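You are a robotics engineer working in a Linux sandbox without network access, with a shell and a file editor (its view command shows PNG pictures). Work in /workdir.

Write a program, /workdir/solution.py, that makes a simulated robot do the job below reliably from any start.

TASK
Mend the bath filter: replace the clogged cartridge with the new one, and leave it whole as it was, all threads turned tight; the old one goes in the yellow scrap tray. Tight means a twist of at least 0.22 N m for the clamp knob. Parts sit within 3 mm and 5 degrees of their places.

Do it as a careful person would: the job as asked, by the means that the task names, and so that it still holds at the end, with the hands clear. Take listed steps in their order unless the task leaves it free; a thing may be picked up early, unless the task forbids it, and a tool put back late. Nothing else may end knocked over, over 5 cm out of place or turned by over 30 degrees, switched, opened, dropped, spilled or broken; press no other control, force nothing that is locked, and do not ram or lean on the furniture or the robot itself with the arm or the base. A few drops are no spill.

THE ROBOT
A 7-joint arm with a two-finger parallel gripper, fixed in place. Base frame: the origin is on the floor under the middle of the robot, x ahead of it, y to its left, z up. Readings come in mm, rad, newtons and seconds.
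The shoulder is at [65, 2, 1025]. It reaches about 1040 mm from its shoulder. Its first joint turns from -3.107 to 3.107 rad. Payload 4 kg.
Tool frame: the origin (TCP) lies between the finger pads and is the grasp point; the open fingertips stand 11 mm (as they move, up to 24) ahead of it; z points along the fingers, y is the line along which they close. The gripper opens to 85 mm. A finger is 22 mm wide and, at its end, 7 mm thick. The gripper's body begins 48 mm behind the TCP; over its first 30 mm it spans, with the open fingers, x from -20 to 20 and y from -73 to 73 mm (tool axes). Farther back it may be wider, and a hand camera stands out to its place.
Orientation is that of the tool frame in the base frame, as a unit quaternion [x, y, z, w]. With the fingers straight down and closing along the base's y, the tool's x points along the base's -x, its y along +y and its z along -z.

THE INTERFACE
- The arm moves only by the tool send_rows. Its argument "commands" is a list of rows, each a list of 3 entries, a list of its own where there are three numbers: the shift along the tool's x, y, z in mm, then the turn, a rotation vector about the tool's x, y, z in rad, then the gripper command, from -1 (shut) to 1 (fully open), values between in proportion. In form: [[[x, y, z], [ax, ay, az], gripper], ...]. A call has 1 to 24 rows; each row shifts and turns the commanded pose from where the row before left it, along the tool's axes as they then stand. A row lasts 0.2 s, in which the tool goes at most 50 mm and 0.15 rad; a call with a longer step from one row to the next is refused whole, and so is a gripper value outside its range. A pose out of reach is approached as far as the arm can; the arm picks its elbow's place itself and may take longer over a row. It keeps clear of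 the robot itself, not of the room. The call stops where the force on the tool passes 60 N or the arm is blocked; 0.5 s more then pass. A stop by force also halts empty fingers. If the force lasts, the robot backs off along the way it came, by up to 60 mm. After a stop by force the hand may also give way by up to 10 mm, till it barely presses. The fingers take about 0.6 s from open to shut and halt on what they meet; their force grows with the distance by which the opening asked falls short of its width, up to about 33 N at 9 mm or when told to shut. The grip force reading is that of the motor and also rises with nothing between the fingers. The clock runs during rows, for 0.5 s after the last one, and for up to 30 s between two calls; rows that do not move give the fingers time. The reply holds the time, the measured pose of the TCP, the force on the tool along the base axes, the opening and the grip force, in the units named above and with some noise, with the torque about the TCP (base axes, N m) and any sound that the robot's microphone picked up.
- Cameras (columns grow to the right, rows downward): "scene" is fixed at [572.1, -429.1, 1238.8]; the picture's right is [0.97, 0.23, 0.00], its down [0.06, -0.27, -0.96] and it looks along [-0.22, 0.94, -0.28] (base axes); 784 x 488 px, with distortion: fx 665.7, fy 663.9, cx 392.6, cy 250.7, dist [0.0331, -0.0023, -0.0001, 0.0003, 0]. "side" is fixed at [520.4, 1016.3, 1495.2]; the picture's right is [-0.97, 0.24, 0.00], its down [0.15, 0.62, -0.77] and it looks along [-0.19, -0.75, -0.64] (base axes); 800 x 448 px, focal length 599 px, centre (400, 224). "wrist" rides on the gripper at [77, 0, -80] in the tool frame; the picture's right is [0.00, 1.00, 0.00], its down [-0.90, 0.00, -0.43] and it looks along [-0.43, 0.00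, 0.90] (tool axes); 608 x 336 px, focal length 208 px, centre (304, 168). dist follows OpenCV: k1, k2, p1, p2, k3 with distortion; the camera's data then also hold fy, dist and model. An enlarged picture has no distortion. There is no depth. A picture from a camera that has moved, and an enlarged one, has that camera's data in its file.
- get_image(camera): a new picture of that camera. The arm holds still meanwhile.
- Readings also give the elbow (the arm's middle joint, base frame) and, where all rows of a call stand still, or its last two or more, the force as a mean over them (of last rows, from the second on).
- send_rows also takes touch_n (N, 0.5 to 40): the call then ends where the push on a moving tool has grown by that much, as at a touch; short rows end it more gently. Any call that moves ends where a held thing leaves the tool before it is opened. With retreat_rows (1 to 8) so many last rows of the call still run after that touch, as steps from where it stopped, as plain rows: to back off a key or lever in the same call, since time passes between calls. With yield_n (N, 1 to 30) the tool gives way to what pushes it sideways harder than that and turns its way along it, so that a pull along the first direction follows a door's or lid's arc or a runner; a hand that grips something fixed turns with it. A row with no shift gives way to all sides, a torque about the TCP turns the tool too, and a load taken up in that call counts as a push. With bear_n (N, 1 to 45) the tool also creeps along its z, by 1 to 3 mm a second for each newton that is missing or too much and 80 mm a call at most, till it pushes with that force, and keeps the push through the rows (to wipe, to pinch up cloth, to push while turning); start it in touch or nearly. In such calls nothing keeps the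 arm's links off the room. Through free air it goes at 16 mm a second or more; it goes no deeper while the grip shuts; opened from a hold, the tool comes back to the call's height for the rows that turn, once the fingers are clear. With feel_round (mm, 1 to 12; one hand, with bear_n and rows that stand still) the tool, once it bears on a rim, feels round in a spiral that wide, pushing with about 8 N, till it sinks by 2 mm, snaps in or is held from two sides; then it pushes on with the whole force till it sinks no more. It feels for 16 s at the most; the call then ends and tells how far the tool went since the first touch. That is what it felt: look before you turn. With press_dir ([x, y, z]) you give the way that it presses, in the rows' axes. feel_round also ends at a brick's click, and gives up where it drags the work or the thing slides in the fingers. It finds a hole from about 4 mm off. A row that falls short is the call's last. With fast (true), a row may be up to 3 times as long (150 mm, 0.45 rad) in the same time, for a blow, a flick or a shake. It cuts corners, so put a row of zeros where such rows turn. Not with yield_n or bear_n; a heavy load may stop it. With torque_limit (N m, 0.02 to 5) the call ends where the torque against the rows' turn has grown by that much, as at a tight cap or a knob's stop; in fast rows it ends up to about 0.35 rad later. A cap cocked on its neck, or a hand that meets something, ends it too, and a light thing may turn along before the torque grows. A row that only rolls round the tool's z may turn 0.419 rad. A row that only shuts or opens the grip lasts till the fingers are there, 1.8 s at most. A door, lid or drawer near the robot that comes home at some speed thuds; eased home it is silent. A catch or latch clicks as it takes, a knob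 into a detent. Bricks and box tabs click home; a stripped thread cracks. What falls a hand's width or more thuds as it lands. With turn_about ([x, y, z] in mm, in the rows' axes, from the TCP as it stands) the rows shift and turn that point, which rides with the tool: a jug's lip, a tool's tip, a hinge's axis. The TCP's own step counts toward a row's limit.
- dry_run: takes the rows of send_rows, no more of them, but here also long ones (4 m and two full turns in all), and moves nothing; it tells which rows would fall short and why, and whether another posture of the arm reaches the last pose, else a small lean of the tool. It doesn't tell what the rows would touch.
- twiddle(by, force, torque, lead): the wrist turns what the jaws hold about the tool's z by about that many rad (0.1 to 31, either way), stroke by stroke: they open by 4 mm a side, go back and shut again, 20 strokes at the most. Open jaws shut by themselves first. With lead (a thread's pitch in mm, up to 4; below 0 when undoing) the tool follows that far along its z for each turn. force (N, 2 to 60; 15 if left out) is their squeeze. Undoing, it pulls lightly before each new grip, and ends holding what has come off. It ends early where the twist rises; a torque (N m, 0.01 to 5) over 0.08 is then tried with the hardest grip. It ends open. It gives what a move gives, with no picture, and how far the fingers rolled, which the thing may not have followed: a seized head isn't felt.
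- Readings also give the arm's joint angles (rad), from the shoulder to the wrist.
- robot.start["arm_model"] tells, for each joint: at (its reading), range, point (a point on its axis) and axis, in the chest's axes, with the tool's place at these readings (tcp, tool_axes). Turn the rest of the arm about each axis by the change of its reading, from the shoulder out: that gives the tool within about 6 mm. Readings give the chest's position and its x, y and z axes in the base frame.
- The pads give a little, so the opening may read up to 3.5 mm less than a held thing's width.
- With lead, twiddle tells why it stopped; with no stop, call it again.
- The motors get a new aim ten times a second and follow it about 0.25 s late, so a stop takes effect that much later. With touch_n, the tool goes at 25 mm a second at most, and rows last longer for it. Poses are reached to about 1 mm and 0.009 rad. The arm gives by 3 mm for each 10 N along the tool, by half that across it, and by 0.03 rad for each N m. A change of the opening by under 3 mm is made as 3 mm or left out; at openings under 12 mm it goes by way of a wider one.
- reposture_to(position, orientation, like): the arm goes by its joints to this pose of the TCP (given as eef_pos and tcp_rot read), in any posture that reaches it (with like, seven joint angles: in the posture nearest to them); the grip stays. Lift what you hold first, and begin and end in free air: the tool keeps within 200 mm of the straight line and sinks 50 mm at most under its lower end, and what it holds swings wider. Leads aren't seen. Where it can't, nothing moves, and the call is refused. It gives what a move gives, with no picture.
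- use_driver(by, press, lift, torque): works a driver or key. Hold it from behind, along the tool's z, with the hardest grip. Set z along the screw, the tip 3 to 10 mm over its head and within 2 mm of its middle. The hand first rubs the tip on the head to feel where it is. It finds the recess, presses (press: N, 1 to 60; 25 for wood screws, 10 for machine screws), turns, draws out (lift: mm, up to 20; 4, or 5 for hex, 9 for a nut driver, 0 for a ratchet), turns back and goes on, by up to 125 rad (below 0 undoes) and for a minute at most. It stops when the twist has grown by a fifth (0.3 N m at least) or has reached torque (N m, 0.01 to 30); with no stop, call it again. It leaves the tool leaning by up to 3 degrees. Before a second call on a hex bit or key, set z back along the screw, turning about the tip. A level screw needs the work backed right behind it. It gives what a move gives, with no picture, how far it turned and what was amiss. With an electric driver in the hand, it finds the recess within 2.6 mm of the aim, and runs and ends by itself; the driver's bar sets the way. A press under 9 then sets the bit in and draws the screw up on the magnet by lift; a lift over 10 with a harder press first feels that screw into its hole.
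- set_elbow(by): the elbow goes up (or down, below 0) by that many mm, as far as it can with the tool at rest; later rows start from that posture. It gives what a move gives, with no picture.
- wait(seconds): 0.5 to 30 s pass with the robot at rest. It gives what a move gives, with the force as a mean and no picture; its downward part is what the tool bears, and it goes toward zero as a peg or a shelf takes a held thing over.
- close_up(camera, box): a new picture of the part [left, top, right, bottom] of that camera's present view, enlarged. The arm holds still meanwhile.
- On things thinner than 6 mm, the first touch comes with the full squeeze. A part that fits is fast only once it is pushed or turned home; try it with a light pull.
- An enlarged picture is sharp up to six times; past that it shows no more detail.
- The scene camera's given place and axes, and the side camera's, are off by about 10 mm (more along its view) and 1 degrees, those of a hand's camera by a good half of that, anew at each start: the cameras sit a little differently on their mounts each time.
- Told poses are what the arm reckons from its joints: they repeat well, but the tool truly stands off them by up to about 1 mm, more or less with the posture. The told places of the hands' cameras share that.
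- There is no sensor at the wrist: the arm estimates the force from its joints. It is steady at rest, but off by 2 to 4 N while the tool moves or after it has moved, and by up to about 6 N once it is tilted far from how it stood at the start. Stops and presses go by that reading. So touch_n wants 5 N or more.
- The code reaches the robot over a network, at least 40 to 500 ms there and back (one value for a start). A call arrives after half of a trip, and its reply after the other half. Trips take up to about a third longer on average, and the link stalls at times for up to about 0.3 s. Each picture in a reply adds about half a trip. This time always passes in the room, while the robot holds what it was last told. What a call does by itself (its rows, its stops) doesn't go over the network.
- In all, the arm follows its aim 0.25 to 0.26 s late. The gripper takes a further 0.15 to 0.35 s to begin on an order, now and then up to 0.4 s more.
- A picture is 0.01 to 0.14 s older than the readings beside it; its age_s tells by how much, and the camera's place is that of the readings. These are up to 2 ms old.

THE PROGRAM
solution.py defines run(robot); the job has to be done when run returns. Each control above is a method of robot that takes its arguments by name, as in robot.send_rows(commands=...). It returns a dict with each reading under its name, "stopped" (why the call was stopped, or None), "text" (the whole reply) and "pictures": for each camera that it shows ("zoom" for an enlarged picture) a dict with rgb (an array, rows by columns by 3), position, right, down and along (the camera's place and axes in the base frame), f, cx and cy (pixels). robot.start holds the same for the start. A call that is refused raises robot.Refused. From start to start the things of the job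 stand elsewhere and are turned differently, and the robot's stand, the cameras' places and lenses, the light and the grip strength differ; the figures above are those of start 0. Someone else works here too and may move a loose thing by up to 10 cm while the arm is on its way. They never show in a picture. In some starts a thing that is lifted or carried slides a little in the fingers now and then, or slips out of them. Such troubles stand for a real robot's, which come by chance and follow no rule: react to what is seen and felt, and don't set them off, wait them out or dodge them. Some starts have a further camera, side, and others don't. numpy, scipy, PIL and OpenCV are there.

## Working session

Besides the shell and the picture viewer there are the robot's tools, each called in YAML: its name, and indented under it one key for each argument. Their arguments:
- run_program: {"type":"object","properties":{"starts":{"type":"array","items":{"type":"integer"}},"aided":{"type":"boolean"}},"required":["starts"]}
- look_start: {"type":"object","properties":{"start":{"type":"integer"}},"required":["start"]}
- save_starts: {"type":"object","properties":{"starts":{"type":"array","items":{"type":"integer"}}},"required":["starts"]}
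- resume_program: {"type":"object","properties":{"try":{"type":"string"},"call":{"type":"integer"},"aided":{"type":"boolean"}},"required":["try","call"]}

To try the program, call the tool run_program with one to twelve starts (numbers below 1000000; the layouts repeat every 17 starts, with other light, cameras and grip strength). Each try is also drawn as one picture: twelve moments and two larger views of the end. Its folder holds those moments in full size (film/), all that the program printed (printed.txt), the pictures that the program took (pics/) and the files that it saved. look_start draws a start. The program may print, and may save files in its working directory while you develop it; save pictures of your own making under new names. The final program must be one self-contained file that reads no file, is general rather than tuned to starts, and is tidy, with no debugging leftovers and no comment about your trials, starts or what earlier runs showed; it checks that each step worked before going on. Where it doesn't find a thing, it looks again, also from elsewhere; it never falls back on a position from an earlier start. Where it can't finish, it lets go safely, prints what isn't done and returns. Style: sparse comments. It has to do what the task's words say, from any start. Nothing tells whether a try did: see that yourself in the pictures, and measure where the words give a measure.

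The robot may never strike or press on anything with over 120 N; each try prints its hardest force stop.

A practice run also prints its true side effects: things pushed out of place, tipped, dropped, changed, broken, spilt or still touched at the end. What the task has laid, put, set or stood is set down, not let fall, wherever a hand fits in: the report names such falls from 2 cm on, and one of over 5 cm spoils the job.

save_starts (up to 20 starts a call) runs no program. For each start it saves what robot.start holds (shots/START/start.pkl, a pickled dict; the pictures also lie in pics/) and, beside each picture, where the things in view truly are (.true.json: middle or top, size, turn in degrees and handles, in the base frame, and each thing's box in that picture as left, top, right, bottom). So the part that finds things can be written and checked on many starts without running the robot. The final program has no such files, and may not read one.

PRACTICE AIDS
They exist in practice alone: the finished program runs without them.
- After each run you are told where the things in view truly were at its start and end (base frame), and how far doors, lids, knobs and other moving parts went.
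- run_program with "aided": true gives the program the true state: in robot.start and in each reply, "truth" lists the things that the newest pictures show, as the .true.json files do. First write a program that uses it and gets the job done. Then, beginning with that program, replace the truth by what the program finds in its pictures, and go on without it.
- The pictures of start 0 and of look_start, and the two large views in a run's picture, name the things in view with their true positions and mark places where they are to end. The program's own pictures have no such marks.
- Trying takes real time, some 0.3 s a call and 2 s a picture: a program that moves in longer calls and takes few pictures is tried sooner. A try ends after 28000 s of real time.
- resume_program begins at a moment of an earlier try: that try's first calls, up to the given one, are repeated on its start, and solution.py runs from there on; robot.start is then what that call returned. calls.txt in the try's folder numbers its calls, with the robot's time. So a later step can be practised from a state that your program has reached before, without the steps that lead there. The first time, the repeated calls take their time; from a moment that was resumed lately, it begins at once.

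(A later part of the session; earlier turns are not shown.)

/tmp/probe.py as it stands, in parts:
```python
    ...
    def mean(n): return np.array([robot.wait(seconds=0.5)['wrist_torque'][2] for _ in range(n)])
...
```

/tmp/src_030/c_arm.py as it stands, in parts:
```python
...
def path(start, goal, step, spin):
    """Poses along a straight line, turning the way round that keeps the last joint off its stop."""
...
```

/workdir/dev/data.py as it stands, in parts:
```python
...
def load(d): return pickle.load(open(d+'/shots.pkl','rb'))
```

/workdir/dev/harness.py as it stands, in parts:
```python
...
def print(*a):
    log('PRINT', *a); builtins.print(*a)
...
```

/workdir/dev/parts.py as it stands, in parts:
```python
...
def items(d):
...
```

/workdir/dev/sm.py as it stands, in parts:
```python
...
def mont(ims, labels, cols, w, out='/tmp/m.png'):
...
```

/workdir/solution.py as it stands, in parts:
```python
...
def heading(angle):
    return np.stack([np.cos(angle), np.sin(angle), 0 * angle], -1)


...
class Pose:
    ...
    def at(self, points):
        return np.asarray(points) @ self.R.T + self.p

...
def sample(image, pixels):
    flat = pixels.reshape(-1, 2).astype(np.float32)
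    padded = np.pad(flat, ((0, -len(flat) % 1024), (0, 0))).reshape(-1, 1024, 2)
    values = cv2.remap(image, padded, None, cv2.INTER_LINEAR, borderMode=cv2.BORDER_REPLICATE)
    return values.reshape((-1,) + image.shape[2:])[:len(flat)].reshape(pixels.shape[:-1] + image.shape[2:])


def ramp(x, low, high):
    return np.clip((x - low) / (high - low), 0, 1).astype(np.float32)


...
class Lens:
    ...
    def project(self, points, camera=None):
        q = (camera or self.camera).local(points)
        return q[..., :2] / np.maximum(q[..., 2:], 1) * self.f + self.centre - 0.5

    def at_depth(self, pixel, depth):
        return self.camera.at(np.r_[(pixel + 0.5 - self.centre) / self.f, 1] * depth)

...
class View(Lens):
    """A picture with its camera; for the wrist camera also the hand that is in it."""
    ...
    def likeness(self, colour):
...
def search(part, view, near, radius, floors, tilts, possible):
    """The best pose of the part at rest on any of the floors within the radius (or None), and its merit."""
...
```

View /workdir/runs/030_start211/film.png

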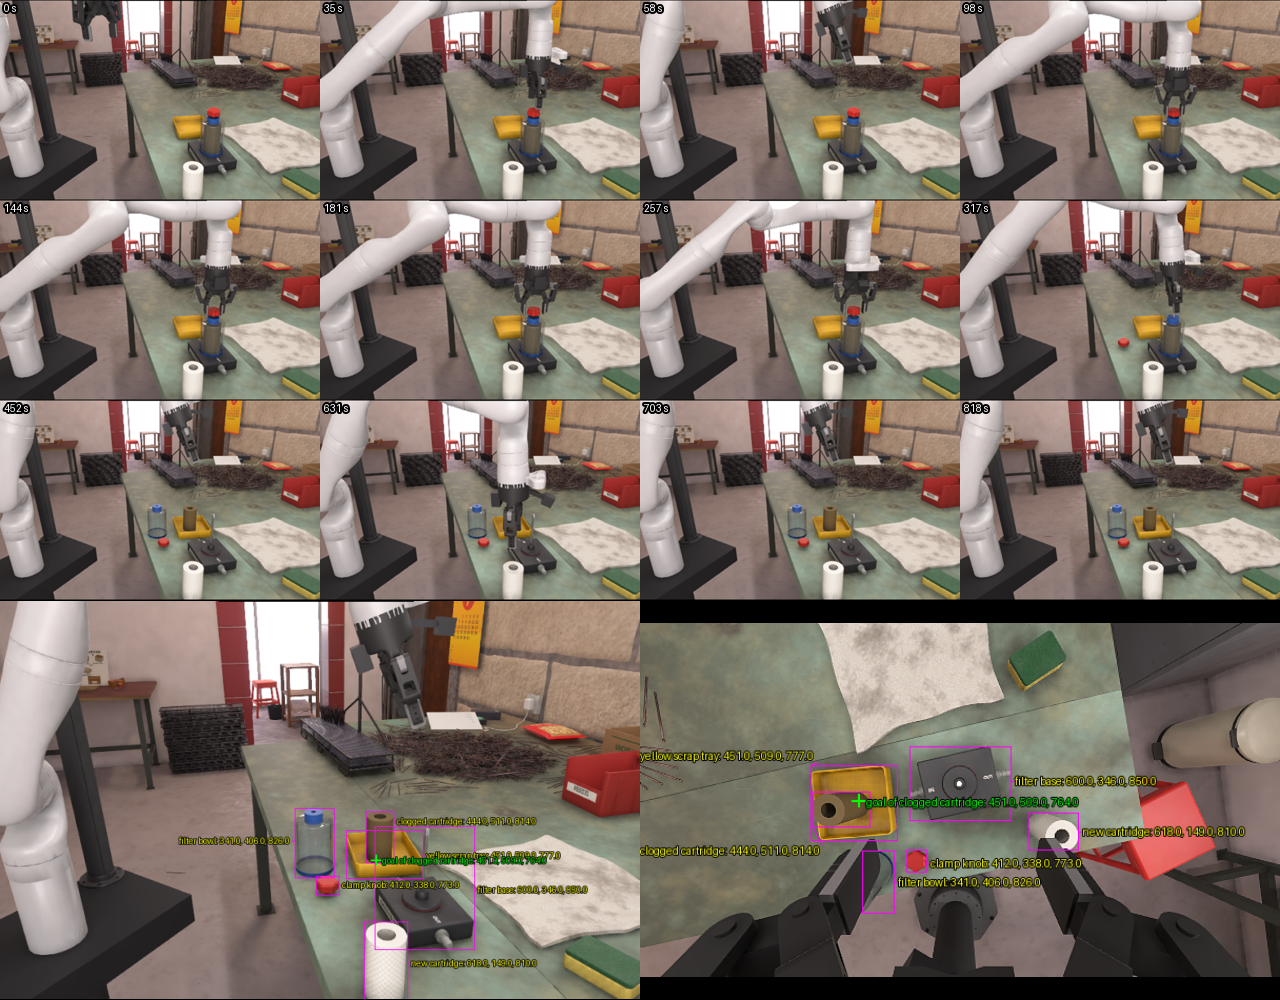

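```bash
cd /workdir && ls runs/030_start211 && ls runs/030_start211/pics | tail -40 && tail -60 runs/030_start211/calls.txt | cut -c1-200; cat dev/harness.py; cat dev/sm.py
```

```text
calls.txt
film
film.png
pics
printed.txt
solution.py
406_wrist.json
406_wrist.png
411_wrist.json
411_wrist.png
412_zoom.json
412_zoom.png
416_zoom.json
416_zoom.png
422_wrist.json
422_wrist.png
423_zoom.json
423_zoom.png
429_wrist.json
429_wrist.png
430_zoom.json
430_zoom.png
435_wrist.json
435_wrist.png
436_zoom.json
436_zoom.png
440_zoom.json
440_zoom.png
447_wrist.json
447_wrist.png
448_zoom.json
448_zoom.png
453_wrist.json
453_wrist.png
458_wrist.json
458_wrist.png
459_zoom.json
459_zoom.png
464_zoom.json
464_zoom.png
470_wrist.json
470_wrist.png
471_zoom.json
471_zoom.png
475_zoom.json
475_zoom.png
371 686.3 s send_rows
372 687.4 s reposture_to
373 688.5 s send_rows
374 688.9 s get_image
375 694.1 s close_up
376 700.6 s send_rows
377 701.7 s send_rows
378 703.3 s reposture_to
379 704.4 s send_rows
380 704.7 s get_image
381 711.3 s close_up
382 718.2 s send_rows
383 719.3 s send_rows
384 721.0 s reposture_to
385 722.2 s send_rows
386 722.5 s get_image
387 724.8 s close_up
388 728.0 s dry_run
389 731.4 s send_rows
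390 736.0 s send_rows
391 736.3 s close_up
392 738.1 s send_rows
393 740.5 s send_rows
394 742.3 s send_rows
395 743.6 s reposture_to
396 744.7 s send_rows
397 745.1 s get_image
398 750.2 s close_up
399 756.6 s send_rows
400 757.9 s send_rows
401 759.5 s reposture_to
402 760.5 s send_rows
403 760.9 s get_image
404 769.5 s send_rows
405 770.6 s send_rows
406 772.2 s reposture_to
407 773.3 s send_rows
408 773.7 s get_image
409 775.9 s close_up
410 779.7 s dry_run
411 782.0 s send_rows
412 786.5 s send_rows
413 786.8 s close_up
414 788.5 s send_rows
415 790.8 s send_rows
416 791.8 s send_rows
417 793.6 s reposture_to
418 794.7 s send_rows
419 795.0 s get_image
420 798.3 s close_up
421 801.4 s dry_run
422 803.5 s send_rows
423 807.7 s send_rows
424 808.0 s close_up
425 809.3 s send_rows
426 810.8 s send_rows
427 813.9 s send_rows
428 814.9 s send_rows
429 816.6 s reposture_to
430 817.6 s send_rows


# ================= dev harness
import pickle, time, traceback, builtins
LOG = open('log.txt', 'w')
TRUTH = {}
T0 = time.time()
def log(*a):
    LOG.write(' '.join(str(x) for x in a) + '\n'); LOG.flush()
def print(*a):
    log('PRINT', *a); builtins.print(*a)
def r1(x, n=1): return np.round(np.array(x, float), n).tolist()
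def fmt(x):
    if isinstance(x, Pose): return f'P{r1(x.p)}/{np.degrees(x.tilt):.1f}'
    if isinstance(x, Part): return x.name
    if isinstance(x, np.ndarray): return str(r1(x, 2)) if x.size < 8 else 'arr'
    if isinstance(x, (list, tuple)): return '(' + ' '.join(fmt(y) for y in x[:3]) + ')'
    if isinstance(x, (float, np.floating)): return f'{x:.2f}'
    if isinstance(x, View): return 'view'
    return str(x)[:60]
class Spy:
    def __init__(s, robot):
        s.r = robot; s.start = robot.start; s.Refused = robot.Refused; s.n = 0; s.pics = 0; s.base = None
        for t in robot.start.get('truth', []): TRUTH[t['name']] = t
    def __getattr__(s, name):
        def call(**kw):
            try: l = getattr(s.r, name)(**kw)
            except s.Refused as e:
                log('   REFUSED', name, e); raise
            s.n += 1
            for t in l.get('truth') or []: TRUTH[t['name']] = t
            b = TRUTH.get('filter base')
            if b and (b['centre'], b['yaw']) != getattr(s, 'base', None) : s.base = (b['centre'], b['yaw']); log('BASE', s.base)
            opts = {k: v for k, v in kw.items() if k not in ('commands', 'orientation', 'like')}
            if name in ('get_image', 'close_up'):
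                s.pics += 1; log(f'   #{s.n} pic{s.pics}', opts)
            elif name == 'dry_run': log(f'   #{s.n} dry', l['text'][:150])
            elif name != 'wait':
                extra = [k[:60] + ':' + str(v)[:110] for k, v in l.items() if k not in ('stopped', 'text', 'time', 'eef_pos', 'tcp_rot', 'force', 'wrist_torque', 'opening', 'gripper_force', 'joint angles', 'elbow', 'chest position', 'chest axes', 'truth', 'pictures', 'mean force') and not k.startswith(('joints allow', 'stopped'))]
                log(f'   #{s.n}', name[:4], len(kw.get('commands', [])), opts or '', 't', l['time'], l['eef_pos'], 'F', l['force'], l['wrist_torque'][2], 'o', l['opening'], l['gripper_force'], 'j', r1(l['joint angles']), (l['stopped'] or '')[:70], *extra)
            return l
        return call
def err(part, pose):
    t = TRUTH.get(part.name)
    if not t or not isinstance(pose, Pose): return ''
    return f"ERR {r1(pose.at([0, 0, -part.height / 2]) - t['centre'])} tilt {t['tilt']} yaw {t['yaw']}"
def trace(cls, name):
    f = getattr(cls, name)
    def g(self, *a, **k):
        if name not in QUIET: log(name, *[fmt(x) for x in a])
        try: out = f(self, *a, **k)
        except Mishap as e:
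            log(' !!', name, e); raise
        part = a[0] if a and isinstance(a[0], Part) else getattr(self, 'held', None)
        if out is not None or name in QUIET: log(' ->', name, fmt(part), fmt(out), err(part, out) if part else '', *MERIT[-1:] * (name in QUIET))
        if name == 'calibrate': log('FOOT', r1(self.bench.foot), 'mount', r1(self.arm.mount, 3), err(KNOB, self.bench.seat(KNOB)))
        if name == 'survey':
            log('TRAY', fmt(self.bench.tray), TRUTH.get('yellow scrap tray'))
            cv2.imwrite('relief.png', np.uint8(np.clip((self.bench.relief() - self.bench.z) * 2, 0, 255))[::-1])
        return out
    setattr(cls, name, g)
QUIET = ('inspect', 'check_hold', 'spot')
MERIT = []
_verified = verified
def verified(*a, **k):
    out = _verified(*a, **k); MERIT.append(f'm{out[1]:.2f}'); MERIT[:] = [' '.join(' '.join(MERIT).split()[-3:])]; return out
for n in ('sight_knob calibrate survey inspect spot locate approach lift check_hold take carry touch_down release park scrap bring_to_stud lower_over_stud secure fit '
          'seize_knob knob_is_free undo_knob start_thread refit_knob turn_tight recover is_scrapped locate_tray stand_back').split():
    if hasattr(Job, n): trace(Job, n)
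_run = run
def run(robot):
    spy = Spy(robot)
    try: _run(spy)
    except Exception:
        log(traceback.format_exc()); builtins.print(traceback.format_exc()[-600:])
    log('END', TRUTH, 'calls', spy.n, 'pics', spy.pics, 'cpu', time.process_time(), 'real', time.time() - T0)
import sys, pickle, numpy as np, cv2
from PIL import Image
def mont(ims, labels, cols, w, out='/tmp/m.png'):
    L=[]
    for im,l in zip(ims,labels):
        h=int(im.shape[0]*w/im.shape[1]); im=cv2.resize(np.ascontiguousarray(im),(w,h),interpolation=cv2.INTER_AREA if w<im.shape[1] else cv2.INTER_CUBIC)
        cv2.putText(im,str(l),(3,12),0,0.42,(0,0,0),3);cv2.putText(im,str(l),(3,12),0,0.42,(0,255,255),1); L.append(im)
    H=max(i.shape[0] for i in L)
    L=[np.pad(i,((0,H-i.shape[0]),(0,0),(0,0))) for i in L]
    while len(L)%cols: L.append(L[0]*0)
    Image.fromarray(np.vstack([np.hstack(L[i:i+cols]) for i in range(0,len(L),cols)])).save(out)
if __name__=='__main__':
    S=pickle.load(open(f'runs/{sys.argv[1]}/shots.pkl','rb'))
    idx=list(range(len(S)))[eval('slice('+sys.argv[2]+')')]
    mont([S[i]['cam']['rgb'] for i in idx],[f"{i} {S[i]['tag']}" for i in idx],int(sys.argv[3]),int(sys.argv[4]))
```

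```bash
cd /workdir && ls runs/030_start211/pics/*.png | xargs -n1 basename | tr '\n' ' '; cat > /tmp/mm.py <<'E'
import sys, glob, numpy as np
sys.path.insert(0,'/workdir/dev')
from sm import mont
from PIL import Image
d=sys.argv[1]; lo,hi=int(sys.argv[2]),int(sys.argv[3])
fs=[f for f in sorted(glob.glob(f'/workdir/runs/{d}/pics/*.png')) if lo<=int(f.split('/')[-1].split('_')[0])<=hi]
mont([np.array(Image.open(f).convert('RGB')) for f in fs],[f.split('/')[-1] for f in fs],int(sys.argv[4]),int(sys.argv[5]))
E
cp /tmp/mm.py dev/mm.py; python dev/mm.py 030_start211 25 50 3 520
```

```text
000_scene.png 000_side.png 000_wrist.png 001_scene.png 002_zoom.png 006_wrist.png 007_zoom.png 009_wrist.png 010_zoom.png 013_wrist.png 014_zoom.png 017_wrist.png 018_zoom.png 022_wrist.png 023_zoom.png 026_wrist.png 027_zoom.png 032_wrist.png 038_wrist.png 044_wrist.png 050_wrist.png 051_zoom.png 058_zoom.png 061_zoom.png 063_zoom.png 069_zoom.png 080_zoom.png 090_zoom.png 100_zoom.png 109_zoom.png 119_zoom.png 131_zoom.png 142_zoom.png 154_zoom.png 165_zoom.png 177_zoom.png 188_zoom.png 194_zoom.png 197_zoom.png 201_zoom.png 206_zoom.png 210_zoom.png 213_zoom.png 220_zoom.png 221_zoom.png 223_zoom.png 227_zoom.png 229_zoom.png 234_zoom.png 237_zoom.png 239_zoom.png 242_zoom.png 249_zoom.png 252_zoom.png 254_zoom.png 258_zoom.png 260_zoom.png 265_wrist.png 266_zoom.png 270_zoom.png 274_zoom.png 277_zoom.png 284_wrist.png 288_wrist.png 292_wrist.png 293_zoom.png 297_zoom.png 304_wrist.png 305_zoom.png 310_wrist.png 311_zoom.png 315_zoom.png 321_wrist.png 322_zoom.png 327_wrist.png 331_wrist.png 332_zoom.png 337_zoom.png 343_wrist.png 344_zoom.png 349_wrist.png 354_wrist.png 355_zoom.png 359_zoom.png 366_wrist.png 370_wrist.png 371_zoom.png 377_wrist.png 378_zoom.png 382_zoom.png 388_wrist.png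 389_zoom.png 394_zoom.png 400_wrist.png 401_zoom.png 406_wrist.png 411_wrist.png 412_zoom.png 416_zoom.png 422_wrist.png 423_zoom.png 429_wrist.png 430_zoom.png 435_wrist.png 436_zoom.png 440_zoom.png 447_wrist.png 448_zoom.png 453_wrist.png 458_wrist.png 459_zoom.png 464_zoom.png 470_wrist.png 471_zoom.png 475_zoom.png 
```

View /tmp/m.png

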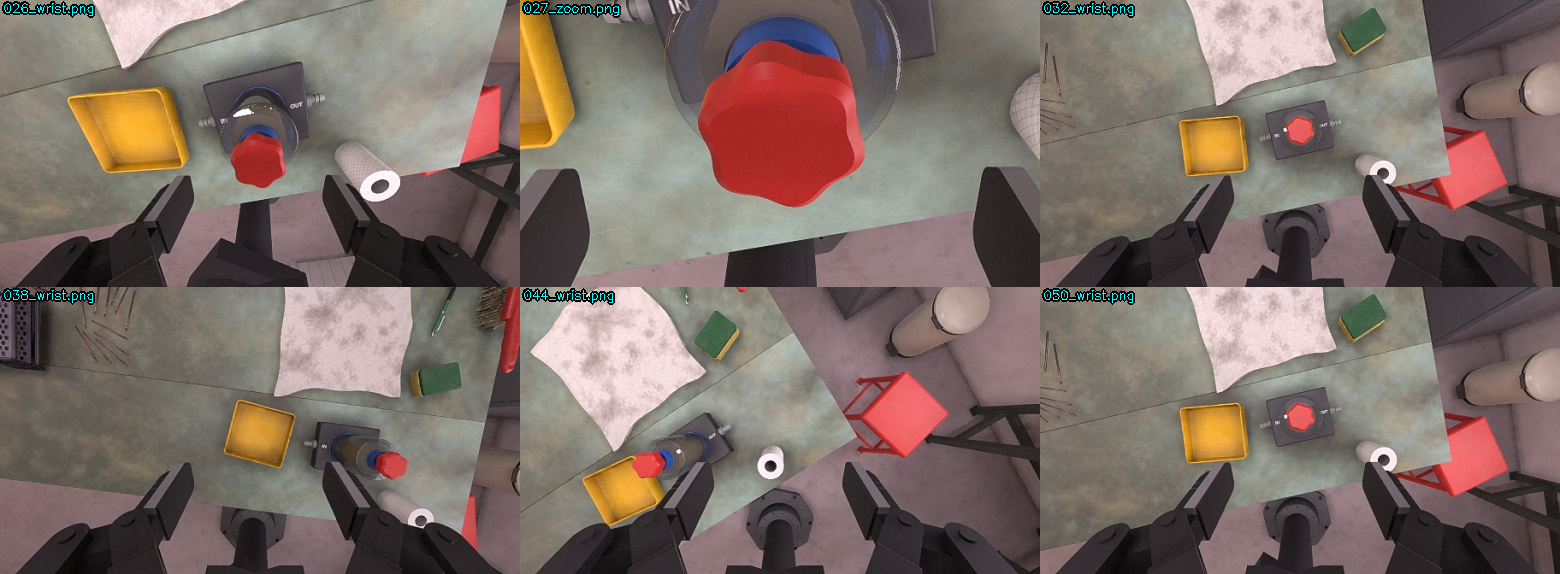

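```bash
cd /workdir && python dev/mm.py 030_start211 50 51 2 760 && cp /tmp/m.png /tmp/m1.png && python dev/mm.py 030_start211 292 340 4 390 && cat > /tmp/t.py <<'E'
import sys, json, numpy as np, cv2
sys.path.insert(0,'/workdir')
from PIL import Image
import solution as S
def pic(d,n):
    j=json.load(open(f'/workdir/runs/{d}/pics/{n}.json')); j['rgb']=np.array(Image.open(f'/workdir/runs/{d}/pics/{n}.png').convert('RGB')); return j
j=pic('030_start211','044_wrist'); print({k:v for k,v in j.items() if k!='rgb'})
v=S.View(j)
for name,(x,y) in dict(cart_top=(303,212),cart_side=(293,194),cloth=(130,90),bench=(250,230),finger=(150,290),finger2=(500,300), base=(225,160)).items():
    print(name, v.rgb[y,x].round(), round(float(v.light[y,x]),2), round(float(v.green[y,x]),3), round(float(v.warm[y,x]),3), v.likeness('white')[y,x])
E
python /tmp/t.py; ls shots | wc -l; ls shots/ | tr '\n' ' '; ls dev
```

```text
{'position': [727.9, 153.8, 1232.0], 'right': [0.2231, -0.9748, -0.0007], 'down': [-0.9709, -0.2223, 0.0887], 'along': [-0.0866, -0.0191, -0.9961], 'f': 208.3, 'cx': 304.0, 'cy': 168.0, 'age_s': 0.033}
cart_top [253. 235. 240.] 5.53 -0.045 0.052 0.50991565
cart_side [207. 197. 199.] 5.35 -0.028 0.039 1.0
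cloth [237. 212. 212.] 5.44 -0.053 0.107 0.24070926
bench [145. 151. 142.] 5.05 0.049 0.018 0.3621597
finger [51. 45. 49.] 4.06 -0.094 0.042 0.0
finger2 [18. 16. 17.] 3.3 -0.067 0.042 0.0
base [65. 60. 65.] 4.3 -0.062 -0.01 0.0
17
0 1 10 11 12 13 14 15 16 2 3 4 5 6 7 8 9 aid.py
base.py
calall.py
data.py
drops.py
e1.py
errs.py
findtest.py
fk.py
harness.py
knobfit.py
knobfit2.py
mm.py
mont.py
mounts.pkl
ortho.py
parts.py
shapefit.py
sm.py
srch.py
sumaid.py
tight.sh
wide.py
```

View /tmp/m.png

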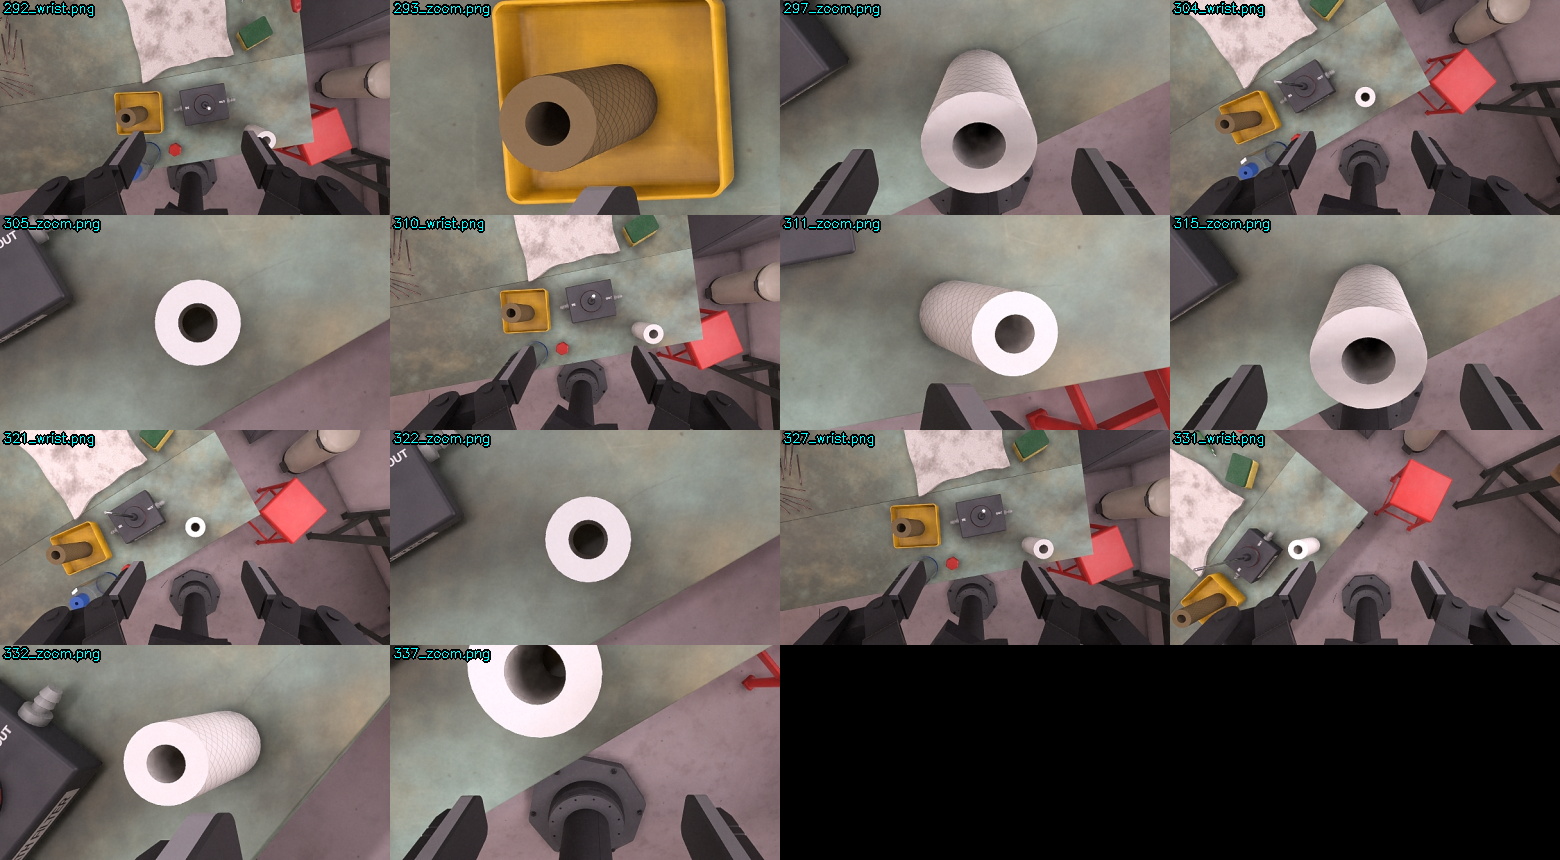

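```bash
cd /workdir && cat > dev/cast.py <<'E'
import sys, json, glob, re, os, numpy as np, cv2
sys.path.insert(0,'/workdir')
from PIL import Image
import solution as S
def pic(f):
    j=json.load(open(f[:-4]+'.json')); j['rgb']=np.array(Image.open(f).convert('RGB')); return j
seen={}
for d in sorted(glob.glob('runs/*_start*')):
    s=int(d.split('start')[1])
    if os.path.exists(d+'/pics/000_wrist.png') and len(glob.glob(d+'/pics/*_wrist.png'))>9: seen[s]=d
def gw(rgb):
    l=np.log(rgb); return l[1]-(l[0]+l[2])/2, l[0]-l[2]
for s,d in sorted(seen.items()):
    fs=sorted(glob.glob(d+'/pics/*_wrist.png'))
    out=[]
    for f in (fs[0],fs[1],fs[7],fs[9]):
        im=pic(f)['rgb'].astype(float)
        m=np.zeros(im.shape[:2],bool); m[290:,100:170]=1; m[290:,438:508]=1
        px=im[m].mean(0)
        out.append('%5.1f %6.3f %6.3f'%(px.mean(),*gw(px)))
    print(s, d[5:8], ' | '.join(out))
E
python dev/cast.py; python - <<'E'
from PIL import Image
im=Image.open('/workdir/runs/030_start211/pics/044_wrist.png').resize((1216,672)); im.save('/tmp/m.png')
E
```

```text
0 029  44.1 -0.032  0.070 |  62.0 -0.014  0.067 |  57.7 -0.014  0.072 |  69.7 -0.018  0.074
1 029  31.2 -0.069 -0.005 |  31.4 -0.063 -0.018 |  32.7 -0.062 -0.018 |  34.1 -0.062 -0.038
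2 029  34.8 -0.070  0.000 |  32.7 -0.072  0.001 |  34.7 -0.035  0.014 |  42.3 -0.053 -0.017
3 029  48.6  0.000  0.114 |  65.9 -0.005  0.057 |  62.9 -0.002  0.056 |  85.1  0.013  0.097
4 029  41.4 -0.038  0.061 |  59.5 -0.040  0.002 |  47.3 -0.042 -0.000 |  64.5 -0.004  0.075
5 029  23.7 -0.016  0.038 |  48.6 -0.006 -0.076 |  46.1 -0.006 -0.078 |  55.9 -0.006 -0.113
6 029  55.3  0.026  0.115 |  56.7 -0.020  0.085 |  57.4 -0.020  0.082 |  68.7  0.015  0.144
7 029  54.6 -0.062  0.044 |  68.7 -0.065  0.038 |  64.4 -0.066  0.042 |  72.2 -0.019 -0.050
8 025  46.3 -0.041  0.089 |  45.0 -0.044  0.069 |  46.3 -0.043  0.069 |  51.8 -0.042  0.045
9 029  42.8 -0.058  0.237 |  55.5 -0.058  0.169 |  57.5 -0.057  0.175 |  61.9 -0.006  0.227
10 025  40.9 -0.031  0.178 |  47.6 -0.025  0.112 |  41.9 -0.025  0.115 |  42.7 -0.015  0.102
11 019  40.3 -0.051 -0.002 |  42.1 -0.050 -0.002 |  47.0 -0.024  0.007 |  53.4 -0.035 -0.005
12 029  37.6 -0.020 -0.044 |  41.8 -0.005 -0.074 |  39.2 -0.028 -0.064 |  45.6  0.022  0.099
13 029  37.2 -0.023  0.115 |  43.0 -0.034  0.075 |  42.0 -0.026  0.074 |  51.8 -0.020  0.116
14 019  57.6 -0.025  0.195 |  66.6 -0.025  0.190 |  51.8 -0.008  0.214 |  61.9 -0.015  0.190
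15 029  32.3 -0.025  0.080 |  30.1 -0.024  0.085 |  29.4 -0.024  0.087 |  35.0 -0.013  0.053
16 025  33.4 -0.057  0.004 |  42.2 -0.060 -0.033 |  41.4 -0.061 -0.033 |  54.3 -0.043 -0.013
101 028  27.2 -0.034  0.161 |  33.2 -0.022  0.095 |  35.1 -0.021  0.089 |  38.3 -0.017  0.060
102 028  49.7 -0.013  0.106 |  48.7 -0.027  0.088 |  56.4 -0.020  0.073 |  50.7  0.021  0.174
103 027  36.1 -0.024  0.216 |  42.4 -0.021  0.149 |  40.0 -0.022  0.149 |  49.1  0.006  0.191
104 027  36.2 -0.048  0.214 |  45.5 -0.052  0.155 |  40.9 -0.053  0.160 |  50.4 -0.049  0.154
105 028  37.5 -0.025  0.097 |  41.7 -0.017  0.044 |  40.6 -0.015  0.044 |  44.9 -0.005  0.120
106 028  30.0 -0.046  0.135 |  31.7 -0.029  0.050 |  32.3 -0.029  0.052 |  34.6 -0.023  0.073
107 028  32.3 -0.048 -0.111 |  33.2 -0.046 -0.111 |  31.7 -0.037 -0.066 |  39.7 -0.113  0.052
108 028  42.0 -0.013  0.127 |  55.9 -0.036  0.137 |  57.9 -0.036  0.136 |  62.1  0.039  0.293
109 028  27.3 -0.049  0.100 |  39.6 -0.031  0.030 |  38.0 -0.031  0.034 |  42.7 -0.034  0.002
110 028  37.0 -0.043 -0.034 |  43.4 -0.038 -0.075 |  38.2 -0.036 -0.079 |  43.2 -0.024 -0.090
111 028  50.7 -0.028  0.113 |  46.3 -0.028  0.115 |  44.5 -0.018  0.072 |  58.2 -0.032  0.084
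112 028  30.4 -0.059  0.197 |  33.0 -0.041  0.079 |  27.1 -0.044  0.086 |  26.2 -0.031  0.127
113 028  28.2 -0.055  0.175 |  27.6 -0.044  0.221 |  27.7 -0.043  0.225 |  31.2 -0.044  0.199
201 030  33.4 -0.041  0.020 |  32.7 -0.041  0.006 |  31.6 -0.043  0.008 |  34.7 -0.043 -0.021
202 030  46.9 -0.047  0.152 |  54.4 -0.020  0.089 |  59.0 -0.019  0.085 |  77.0 -0.013  0.064
203 030  37.6 -0.020  0.144 |  48.4 -0.049  0.109 |  48.1 -0.048  0.106 |  53.2 -0.034  0.122
204 030  36.2 -0.053  0.055 |  40.8 -0.041  0.049 |  35.1 -0.045  0.053 |  41.4 -0.042  0.033
205 030  47.7 -0.022  0.123 |  52.1 -0.021  0.120 |  44.8 -0.011  0.181 |  54.4  0.002  0.136
206 030  50.3 -0.039  0.093 |  54.8 -0.031  0.059 |  52.3 -0.032  0.061 |  58.4 -0.034  0.025
207 030  26.8 -0.073  0.037 |  33.4 -0.052 -0.024 |  31.3 -0.053 -0.028 |  39.6 -0.052 -0.049
208 030  32.9 -0.023  0.118 |  38.4 -0.013  0.085 |  36.1 -0.013  0.087 |  41.7 -0.016  0.079
209 030  35.3 -0.051  0.051 |  41.1 -0.038  0.047 |  41.9 -0.039  0.041 |  45.1 -0.020 -0.004
210 030  27.3 -0.052  0.140 |  28.3 -0.051  0.138 |  26.3 -0.025  0.116 |  36.4 -0.038  0.077
211 030  26.4 -0.118  0.123 |  33.7 -0.099  0.067 |  32.7 -0.101  0.077 |  35.1 -0.102  0.056
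212 030  51.0  0.017 -0.018 |  51.3 -0.017 -0.040 |  45.7 -0.017 -0.043 |  51.0  0.016 -0.082
1001 012  32.0 -0.049  0.075 |  41.4 -0.034  0.041 |  35.2 -0.021  0.100 |  38.4 -0.031  0.033
2002 025  36.0 -0.049  0.180 |  47.7 -0.033  0.116 |  44.7 -0.033  0.114 |  50.5 -0.025  0.193
3003 028  31.9 -0.017  0.077 |  36.7 -0.017  0.074 |  35.3  0.000  0.089 |  54.7 -0.054  0.129
4004 012  36.2 -0.033  0.060 |  43.9 -0.019 -0.022 |  34.4 -0.018  0.050 |  56.5 -0.020 -0.057
5005 025  31.2 -0.045  0.157 |  40.8 -0.043  0.092 |  37.2 -0.045  0.099 |  39.0 -0.029  0.064
6006 012  53.5 -0.041  0.087 |  56.6 -0.042  0.025 |  66.1 -0.008 -0.054 |  53.2 -0.034  0.017
7007 012  24.5 -0.060  0.086 |  42.7 -0.036  0.029 |  34.5 -0.024  0.058 |  46.9 -0.034  0.020
```

View /tmp/m.png

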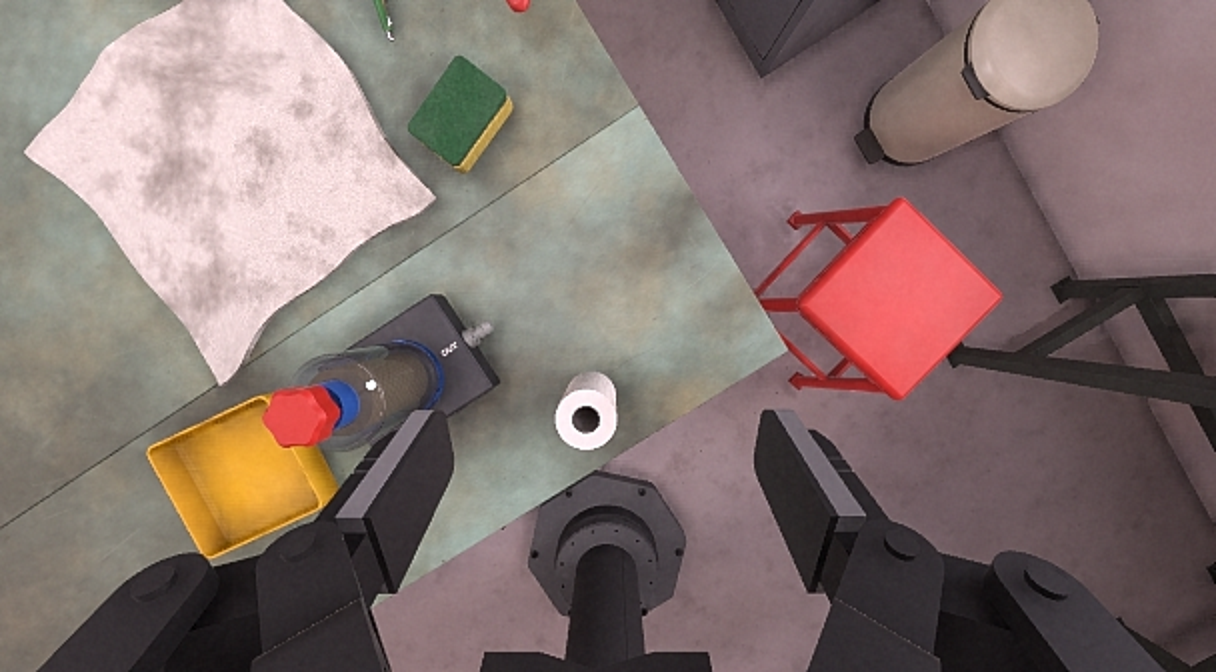

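```bash
cd /workdir && cat > dev/cast2.py <<'E'
import sys, json, glob, re, os, pickle, numpy as np, cv2
sys.path.insert(0,'/workdir')
from PIL import Image
import solution as S
from multiprocessing import Pool
def pic(f):
    j=json.load(open(f[:-4]+'.json')); j['rgb']=np.array(Image.open(f).convert('RGB')); return j
seen={}
for d in sorted(glob.glob('runs/*_start*')):
    s=int(d.split('start')[1])
    if os.path.exists(d+'/pics/000_wrist.png') and len(glob.glob(d+'/pics/*_wrist.png'))>9: seen[s]=d
def gw(rgb):
    l=np.log(rgb); return l[1]-(l[0]+l[2])/2, l[0]-l[2]
old=S.View.likeness
def lenient(self,c):
    if c=='white': return S.ramp(-abs(self.green+0.015),-0.075,-0.045)*S.ramp(-abs(self.warm-0.03),-0.3,-0.2)*S.ramp(self.light,4.2,4.9)
    return old(self,c)
S.View.likeness=lenient
EYE=S.Pose([77,0,-80],np.array([[0,1,0],[-0.9,0,-0.43],[-0.43,0,0.9]]).T)
def job(a):
    s,d=a
    fs=sorted(glob.glob(d+'/pics/*_wrist.png'))
    res=[]
    for f in fs[6:10]:
        p=pic(f); v=S.View(p)
        if v.camera.p[2]<1180: continue
        im=p['rgb'].astype(float)
        m=np.zeros(im.shape[:2],bool); m[290:,100:170]=1; m[290:,438:508]=1
        fg=gw(im[m].mean(0))
        near=v.at_depth(np.array([304,168.]),470)
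        pose,merit=S.search(S.NEW,v,near,350,[760.],(0,),lambda p,f:np.ones(len(p),bool))
        if pose is None or merit<0.5: continue
        ring=S.heading(np.linspace(0,6.28,8,endpoint=False))
        pts=pose.at(np.vstack([20*ring+z*S.UP for z in (-2,-30,-85)])); px=v.project(pts)
        g,w,l=(S.sample(c,px) for c in (v.green,v.warm,v.light))
        bm=(v.green>0.0)&(v.warm<0.4)&(v.light>4.3)
        res.append((merit,s,p['f'],*fg,np.median(g),g.min(),g.max(),np.median(w),np.median(l),np.median(v.green[bm]),np.median(v.warm[bm])))
    return max(res) if res else None
if __name__=='__main__':
    R=[r for r in Pool(8).map(job,sorted(seen.items())) if r]
    R.sort(key=lambda r:r[3])
    for r in R: print('%.2f %5d f%.0f | finger %6.3f %6.3f | cart g %6.3f (%6.3f %6.3f) w %6.3f l %.2f | bench %6.3f %6.3f'%r)
    A=np.array(R); print(np.polyfit(A[:,3],A[:,5],1),np.corrcoef(A[:,3],A[:,5])[0,1],np.polyfit(A[:,4],A[:,8],1),np.corrcoef(A[:,4],A[:,8])[0,1], np.corrcoef(A[:,3],A[:,10])[0,1],np.corrcoef(A[:,4],A[:,11])[0,1])
E
nproc; OMP_NUM_THREADS=1 python dev/cast2.py
```

```text
2
0.91   211 f208 | finger -0.102  0.056 | cart g -0.039 (-0.089 -0.017) w  0.038 l 5.52 | bench  0.035  0.078
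0.97     7 f208 | finger -0.066  0.042 | cart g -0.013 (-0.019 -0.002) w -0.034 l 5.30 | bench  0.057  0.028
0.98     1 f208 | finger -0.062 -0.038 | cart g -0.012 (-0.016 -0.006) w  0.008 l 5.56 | bench  0.062 -0.013
0.87    16 f208 | finger -0.061 -0.033 | cart g -0.001 (-0.019  0.007) w  0.003 l 5.38 | bench  0.056 -0.001
0.95     9 f208 | finger -0.057  0.175 | cart g -0.001 (-0.019  0.005) w  0.065 l 5.51 | bench  0.049  0.138
0.93     2 f208 | finger -0.056 -0.017 | cart g -0.002 (-0.016  0.002) w -0.003 l 5.52 | bench  0.056  0.022
0.87   104 f208 | finger -0.053  0.160 | cart g -0.002 (-0.008  0.007) w  0.062 l 5.47 | bench  0.063  0.175
0.85   207 f208 | finger -0.053 -0.028 | cart g -0.011 (-0.014  0.010) w  0.002 l 5.18 | bench  0.060  0.032
0.92   107 f208 | finger -0.048 -0.066 | cart g  0.003 (-0.004  0.023) w -0.031 l 5.47 | bench  0.074 -0.039
0.86   210 f208 | finger -0.044  0.071 | cart g  0.002 (-0.007  0.008) w  0.019 l 5.53 | bench  0.066  0.082
0.90   113 f208 | finger -0.044  0.199 | cart g -0.011 (-0.016 -0.004) w  0.090 l 5.34 | bench  0.077  0.163
0.93   201 f208 | finger -0.043  0.008 | cart g  0.000 (-0.007  0.012) w  0.037 l 5.31 | bench  0.074  0.056
0.97     8 f208 | finger -0.043  0.069 | cart g  0.001 (-0.010  0.024) w  0.098 l 5.35 | bench  0.068  0.095
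0.88   204 f208 | finger -0.042  0.033 | cart g  0.000 (-0.016  0.003) w  0.004 l 5.58 | bench  0.071  0.045
0.92     4 f208 | finger -0.042 -0.000 | cart g  0.009 ( 0.003  0.019) w -0.033 l 5.41 | bench  0.071  0.015
0.91   209 f208 | finger -0.039  0.041 | cart g -0.000 (-0.007  0.019) w  0.021 l 5.51 | bench  0.076  0.065
0.94   110 f208 | finger -0.036 -0.079 | cart g  0.017 (-0.000  0.025) w -0.029 l 5.16 | bench  0.075 -0.013
0.91    11 f208 | finger -0.036 -0.020 | cart g  0.000 (-0.005  0.014) w  0.012 l 5.30 | bench  0.071  0.031
0.94   203 f208 | finger -0.034  0.122 | cart g  0.006 ( 0.004  0.008) w -0.019 l 5.50 | bench  0.069  0.074
0.92   109 f208 | finger -0.034  0.002 | cart g  0.001 (-0.002  0.016) w  0.014 l 5.51 | bench  0.082  0.044
0.94  2002 f208 | finger -0.033  0.114 | cart g -0.005 (-0.012  0.003) w  0.045 l 5.47 | bench  0.062  0.137
0.90   206 f208 | finger -0.032  0.061 | cart g  0.001 (-0.001  0.014) w  0.006 l 5.56 | bench  0.068  0.115
0.91   112 f208 | finger -0.031  0.127 | cart g -0.008 (-0.015  0.018) w  0.036 l 5.23 | bench  0.072  0.076
0.87  5005 f208 | finger -0.029  0.064 | cart g -0.008 (-0.010  0.023) w  0.060 l 5.38 | bench  0.075  0.063
0.88    12 f208 | finger -0.028 -0.064 | cart g  0.009 ( 0.004  0.030) w -0.054 l 5.24 | bench  0.078 -0.044
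0.91    13 f208 | finger -0.026  0.074 | cart g  0.005 ( 0.002  0.015) w  0.013 l 5.55 | bench  0.076  0.104
0.90   106 f208 | finger -0.023  0.073 | cart g  0.004 ( 0.001  0.007) w  0.027 l 5.50 | bench  0.083  0.076
0.80  3003 f208 | finger -0.022  0.054 | cart g  0.010 (-0.002  0.042) w  0.036 l 5.33 | bench  0.091  0.073
0.97   111 f208 | finger -0.021  0.017 | cart g  0.003 (-0.002  0.020) w  0.022 l 5.47 | bench  0.071  0.075
0.92   102 f208 | finger -0.020  0.073 | cart g  0.001 (-0.001  0.028) w  0.002 l 5.53 | bench  0.084  0.066
0.87     6 f208 | finger -0.020  0.082 | cart g  0.020 ( 0.016  0.036) w  0.006 l 5.49 | bench  0.093  0.077
0.93   202 f208 | finger -0.019  0.085 | cart g  0.002 (-0.001  0.023) w  0.022 l 5.47 | bench  0.087  0.120
0.89   205 f208 | finger -0.019  0.137 | cart g  0.026 ( 0.009  0.038) w  0.138 l 5.17 | bench  0.090  0.125
1.00   101 f208 | finger -0.017  0.060 | cart g  0.005 ( 0.003  0.010) w  0.056 l 5.52 | bench  0.085  0.117
0.94    14 f208 | finger -0.017  0.173 | cart g  0.007 (-0.007  0.025) w  0.140 l 5.42 | bench  0.078  0.186
0.89   105 f208 | finger -0.015  0.044 | cart g  0.006 (-0.001  0.025) w  0.036 l 5.24 | bench  0.075  0.058
0.92    10 f208 | finger -0.015  0.102 | cart g  0.004 ( 0.002  0.025) w  0.089 l 5.31 | bench  0.079  0.113
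0.94     0 f208 | finger -0.014  0.072 | cart g  0.004 ( 0.000  0.030) w  0.006 l 5.50 | bench  0.082  0.089
0.88    15 f208 | finger -0.013  0.053 | cart g  0.006 ( 0.004  0.009) w  0.040 l 5.48 | bench  0.088  0.088
0.95   208 f208 | finger -0.013  0.087 | cart g  0.006 ( 0.003  0.029) w  0.066 l 5.51 | bench  0.086  0.109
0.92     5 f208 | finger -0.006 -0.078 | cart g  0.002 (-0.001  0.045) w  0.000 l 5.56 | bench  0.089 -0.012
0.97   103 f208 | finger  0.006  0.191 | cart g  0.006 ( 0.005  0.016) w  0.061 l 5.52 | bench  0.088  0.137
0.89     3 f208 | finger  0.013  0.097 | cart g  0.000 (-0.001  0.032) w  0.000 l 5.58 | bench  0.088  0.063
0.87   212 f208 | finger  0.016 -0.082 | cart g  0.011 ( 0.006  0.039) w -0.080 l 5.30 | bench  0.091 -0.038
0.81   108 f208 | finger  0.039  0.293 | cart g  0.010 ( 0.005  0.039) w  0.038 l 5.49 | bench  0.094  0.110
[0.26097771 0.00949294] 0.6337906945946475 [0.36051298 0.00438148] 0.6590745389588193 0.8666701162967952 0.8669012061581564
```

```bash
cd /workdir && cat > dev/cast3.py <<'E'
import sys, json, glob, re, os, pickle, numpy as np, cv2
sys.path.insert(0,'/workdir')
from PIL import Image
import solution as S
def pic(f):
    j=json.load(open(f[:-4]+'.json')); j['rgb']=np.array(Image.open(f).convert('RGB')); return j
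seen={}
for d in sorted(glob.glob('runs/*_start*')):
    s=int(d.split('start')[1])
    if os.path.exists(d+'/pics/000_wrist.png') and len(glob.glob(d+'/pics/*_wrist.png'))>9: seen[s]=d
def gw(rgb):
    l=np.log(rgb); return l[1]-(l[0]+l[2])/2, l[0]-l[2]
EYE=S.Pose([77,0,-80],S.Rotation.from_matrix(np.array([[0,1,0],[-0.9,0,-0.43],[-0.43,0,0.9]]).T).as_matrix())
def grid(xs,ys,zs): 
    P=np.stack(np.meshgrid(xs,ys,zs),-1).reshape(-1,3).astype(float); return np.vstack([P,P*[1,-1,1]])
regions={'pads':grid(np.linspace(-7,7,8),[42.5],np.linspace(-20,3,12)),
 'side':grid([11],np.linspace(44,48,3),np.linspace(-22,3,12)),
 'knuckle':grid([14],np.linspace(48,62,8),np.linspace(-50,-38,8)),
 'padside':np.vstack([grid(np.linspace(-7,7,4),[42.5],np.linspace(-20,3,12)),grid([11],np.linspace(44,48,4),np.linspace(-22,3,12))])}
rows=[]
for s,d in sorted(seen.items()):
    fs=sorted(glob.glob(d+'/pics/*_wrist.png'))
    st=[f for f in fs[6:10] if pic(f)['position'][2]>1180]
    if not st: continue
    p=pic(st[0]); v=S.View(p)
    bm=(v.green>0.0)&(v.warm<0.4)&(v.light>4.3)
    row={'bench':(np.median(v.green[bm]),np.median(v.warm[bm]))}
    for tag,f in (('start',fs[0]),('stat',st[0])):
        p=pic(f); L=S.Lens(EYE,p); im=p['rgb'].astype(np.float32)
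        for k,P in regions.items(): row[tag+k]=gw(S.sample(im,L.project(P)).mean(0))
        m=np.zeros(im.shape[:2],bool); m[290:,100:170]=1; m[290:,438:508]=1
        row[tag+'rect']=gw(im[m].mean(0))
    rows.append(row)
B=np.array([r['bench'] for r in rows]); print(len(B),B.mean(0),B.std(0))
for k in rows[0]:
    A=np.array([r[k] for r in rows])
    fit=[np.polyfit(A[:,i],B[:,i],1) for i in (0,1)]
    print('%14s'%k, A.mean(0).round(3), A.std(0).round(3), 'slope',[round(f[0],2) for f in fit],'res',[round(np.std(B[:,i]-np.polyval(fit[i],A[:,i])),4) for i in (0,1)])
im=pic(st[0])['rgb'].copy(); im=cv2.resize(im,None,fx=2,fy=2)
for k,P in regions.items():
    for q in L.project(P): cv2.circle(im,tuple(int(x) for x in 2*q),1,(255,0,0),-1)
Image.fromarray(im).save('/tmp/m.png')
E
OMP_NUM_THREADS=1 python dev/cast3.py
```

```text
45 [0.07346837 0.07704651] [0.01262687 0.05672701]
         bench [0.073 0.077] [0.013 0.057] slope [np.float64(1.0), np.float64(1.0)] res [np.float64(0.0), np.float64(0.0)]
     startpads [-0.006  0.069] [0.028 0.08 ] slope [np.float64(0.32), np.float64(0.6)] res [np.float64(0.0088), np.float64(0.0298)]
     startside [-0.028  0.109] [0.044 0.098] slope [np.float64(0.1), np.float64(0.34)] res [np.float64(0.0118), np.float64(0.0458)]
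  startknuckle [-0.038  0.099] [0.027 0.09 ] slope [np.float64(0.36), np.float64(0.55)] res [np.float64(0.0083), np.float64(0.0275)]
  startpadside [-0.015  0.091] [0.031 0.082] slope [np.float64(0.24), np.float64(0.54)] res [np.float64(0.0102), np.float64(0.0361)]
     startrect [-0.038  0.094] [0.024 0.076] slope [np.float64(0.45), np.float64(0.67)] res [np.float64(0.0066), np.float64(0.0241)]
      statpads [-0.007  0.112] [0.038 0.126] slope [np.float64(0.11), np.float64(0.25)] res [np.float64(0.0119), np.float64(0.047)]
      statside [-0.005  0.091] [0.034 0.123] slope [np.float64(0.18), np.float64(0.34)] res [np.float64(0.011), np.float64(0.0385)]
   statknuckle [-0.037  0.061] [0.02  0.072] slope [np.float64(0.52), np.float64(0.71)] res [np.float64(0.0072), np.float64(0.0246)]
   statpadside [-0.007  0.099] [0.029 0.109] slope [np.float64(0.22), np.float64(0.39)] res [np.float64(0.0109), np.float64(0.0379)]
      statrect [-0.035  0.057] [0.018 0.07 ] slope [np.float64(0.61), np.float64(0.77)] res [np.float64(0.0059), np.float64(0.018)]Traceback (most recent call last):
  File "/workdir/dev/cast3.py", line 39, in <module>
    im=pic(st[0])['rgb'].copy(); im=cv2.resize(im,None,fx=2,fy=2)
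           ~~^^^
IndexError: list index out of range
```

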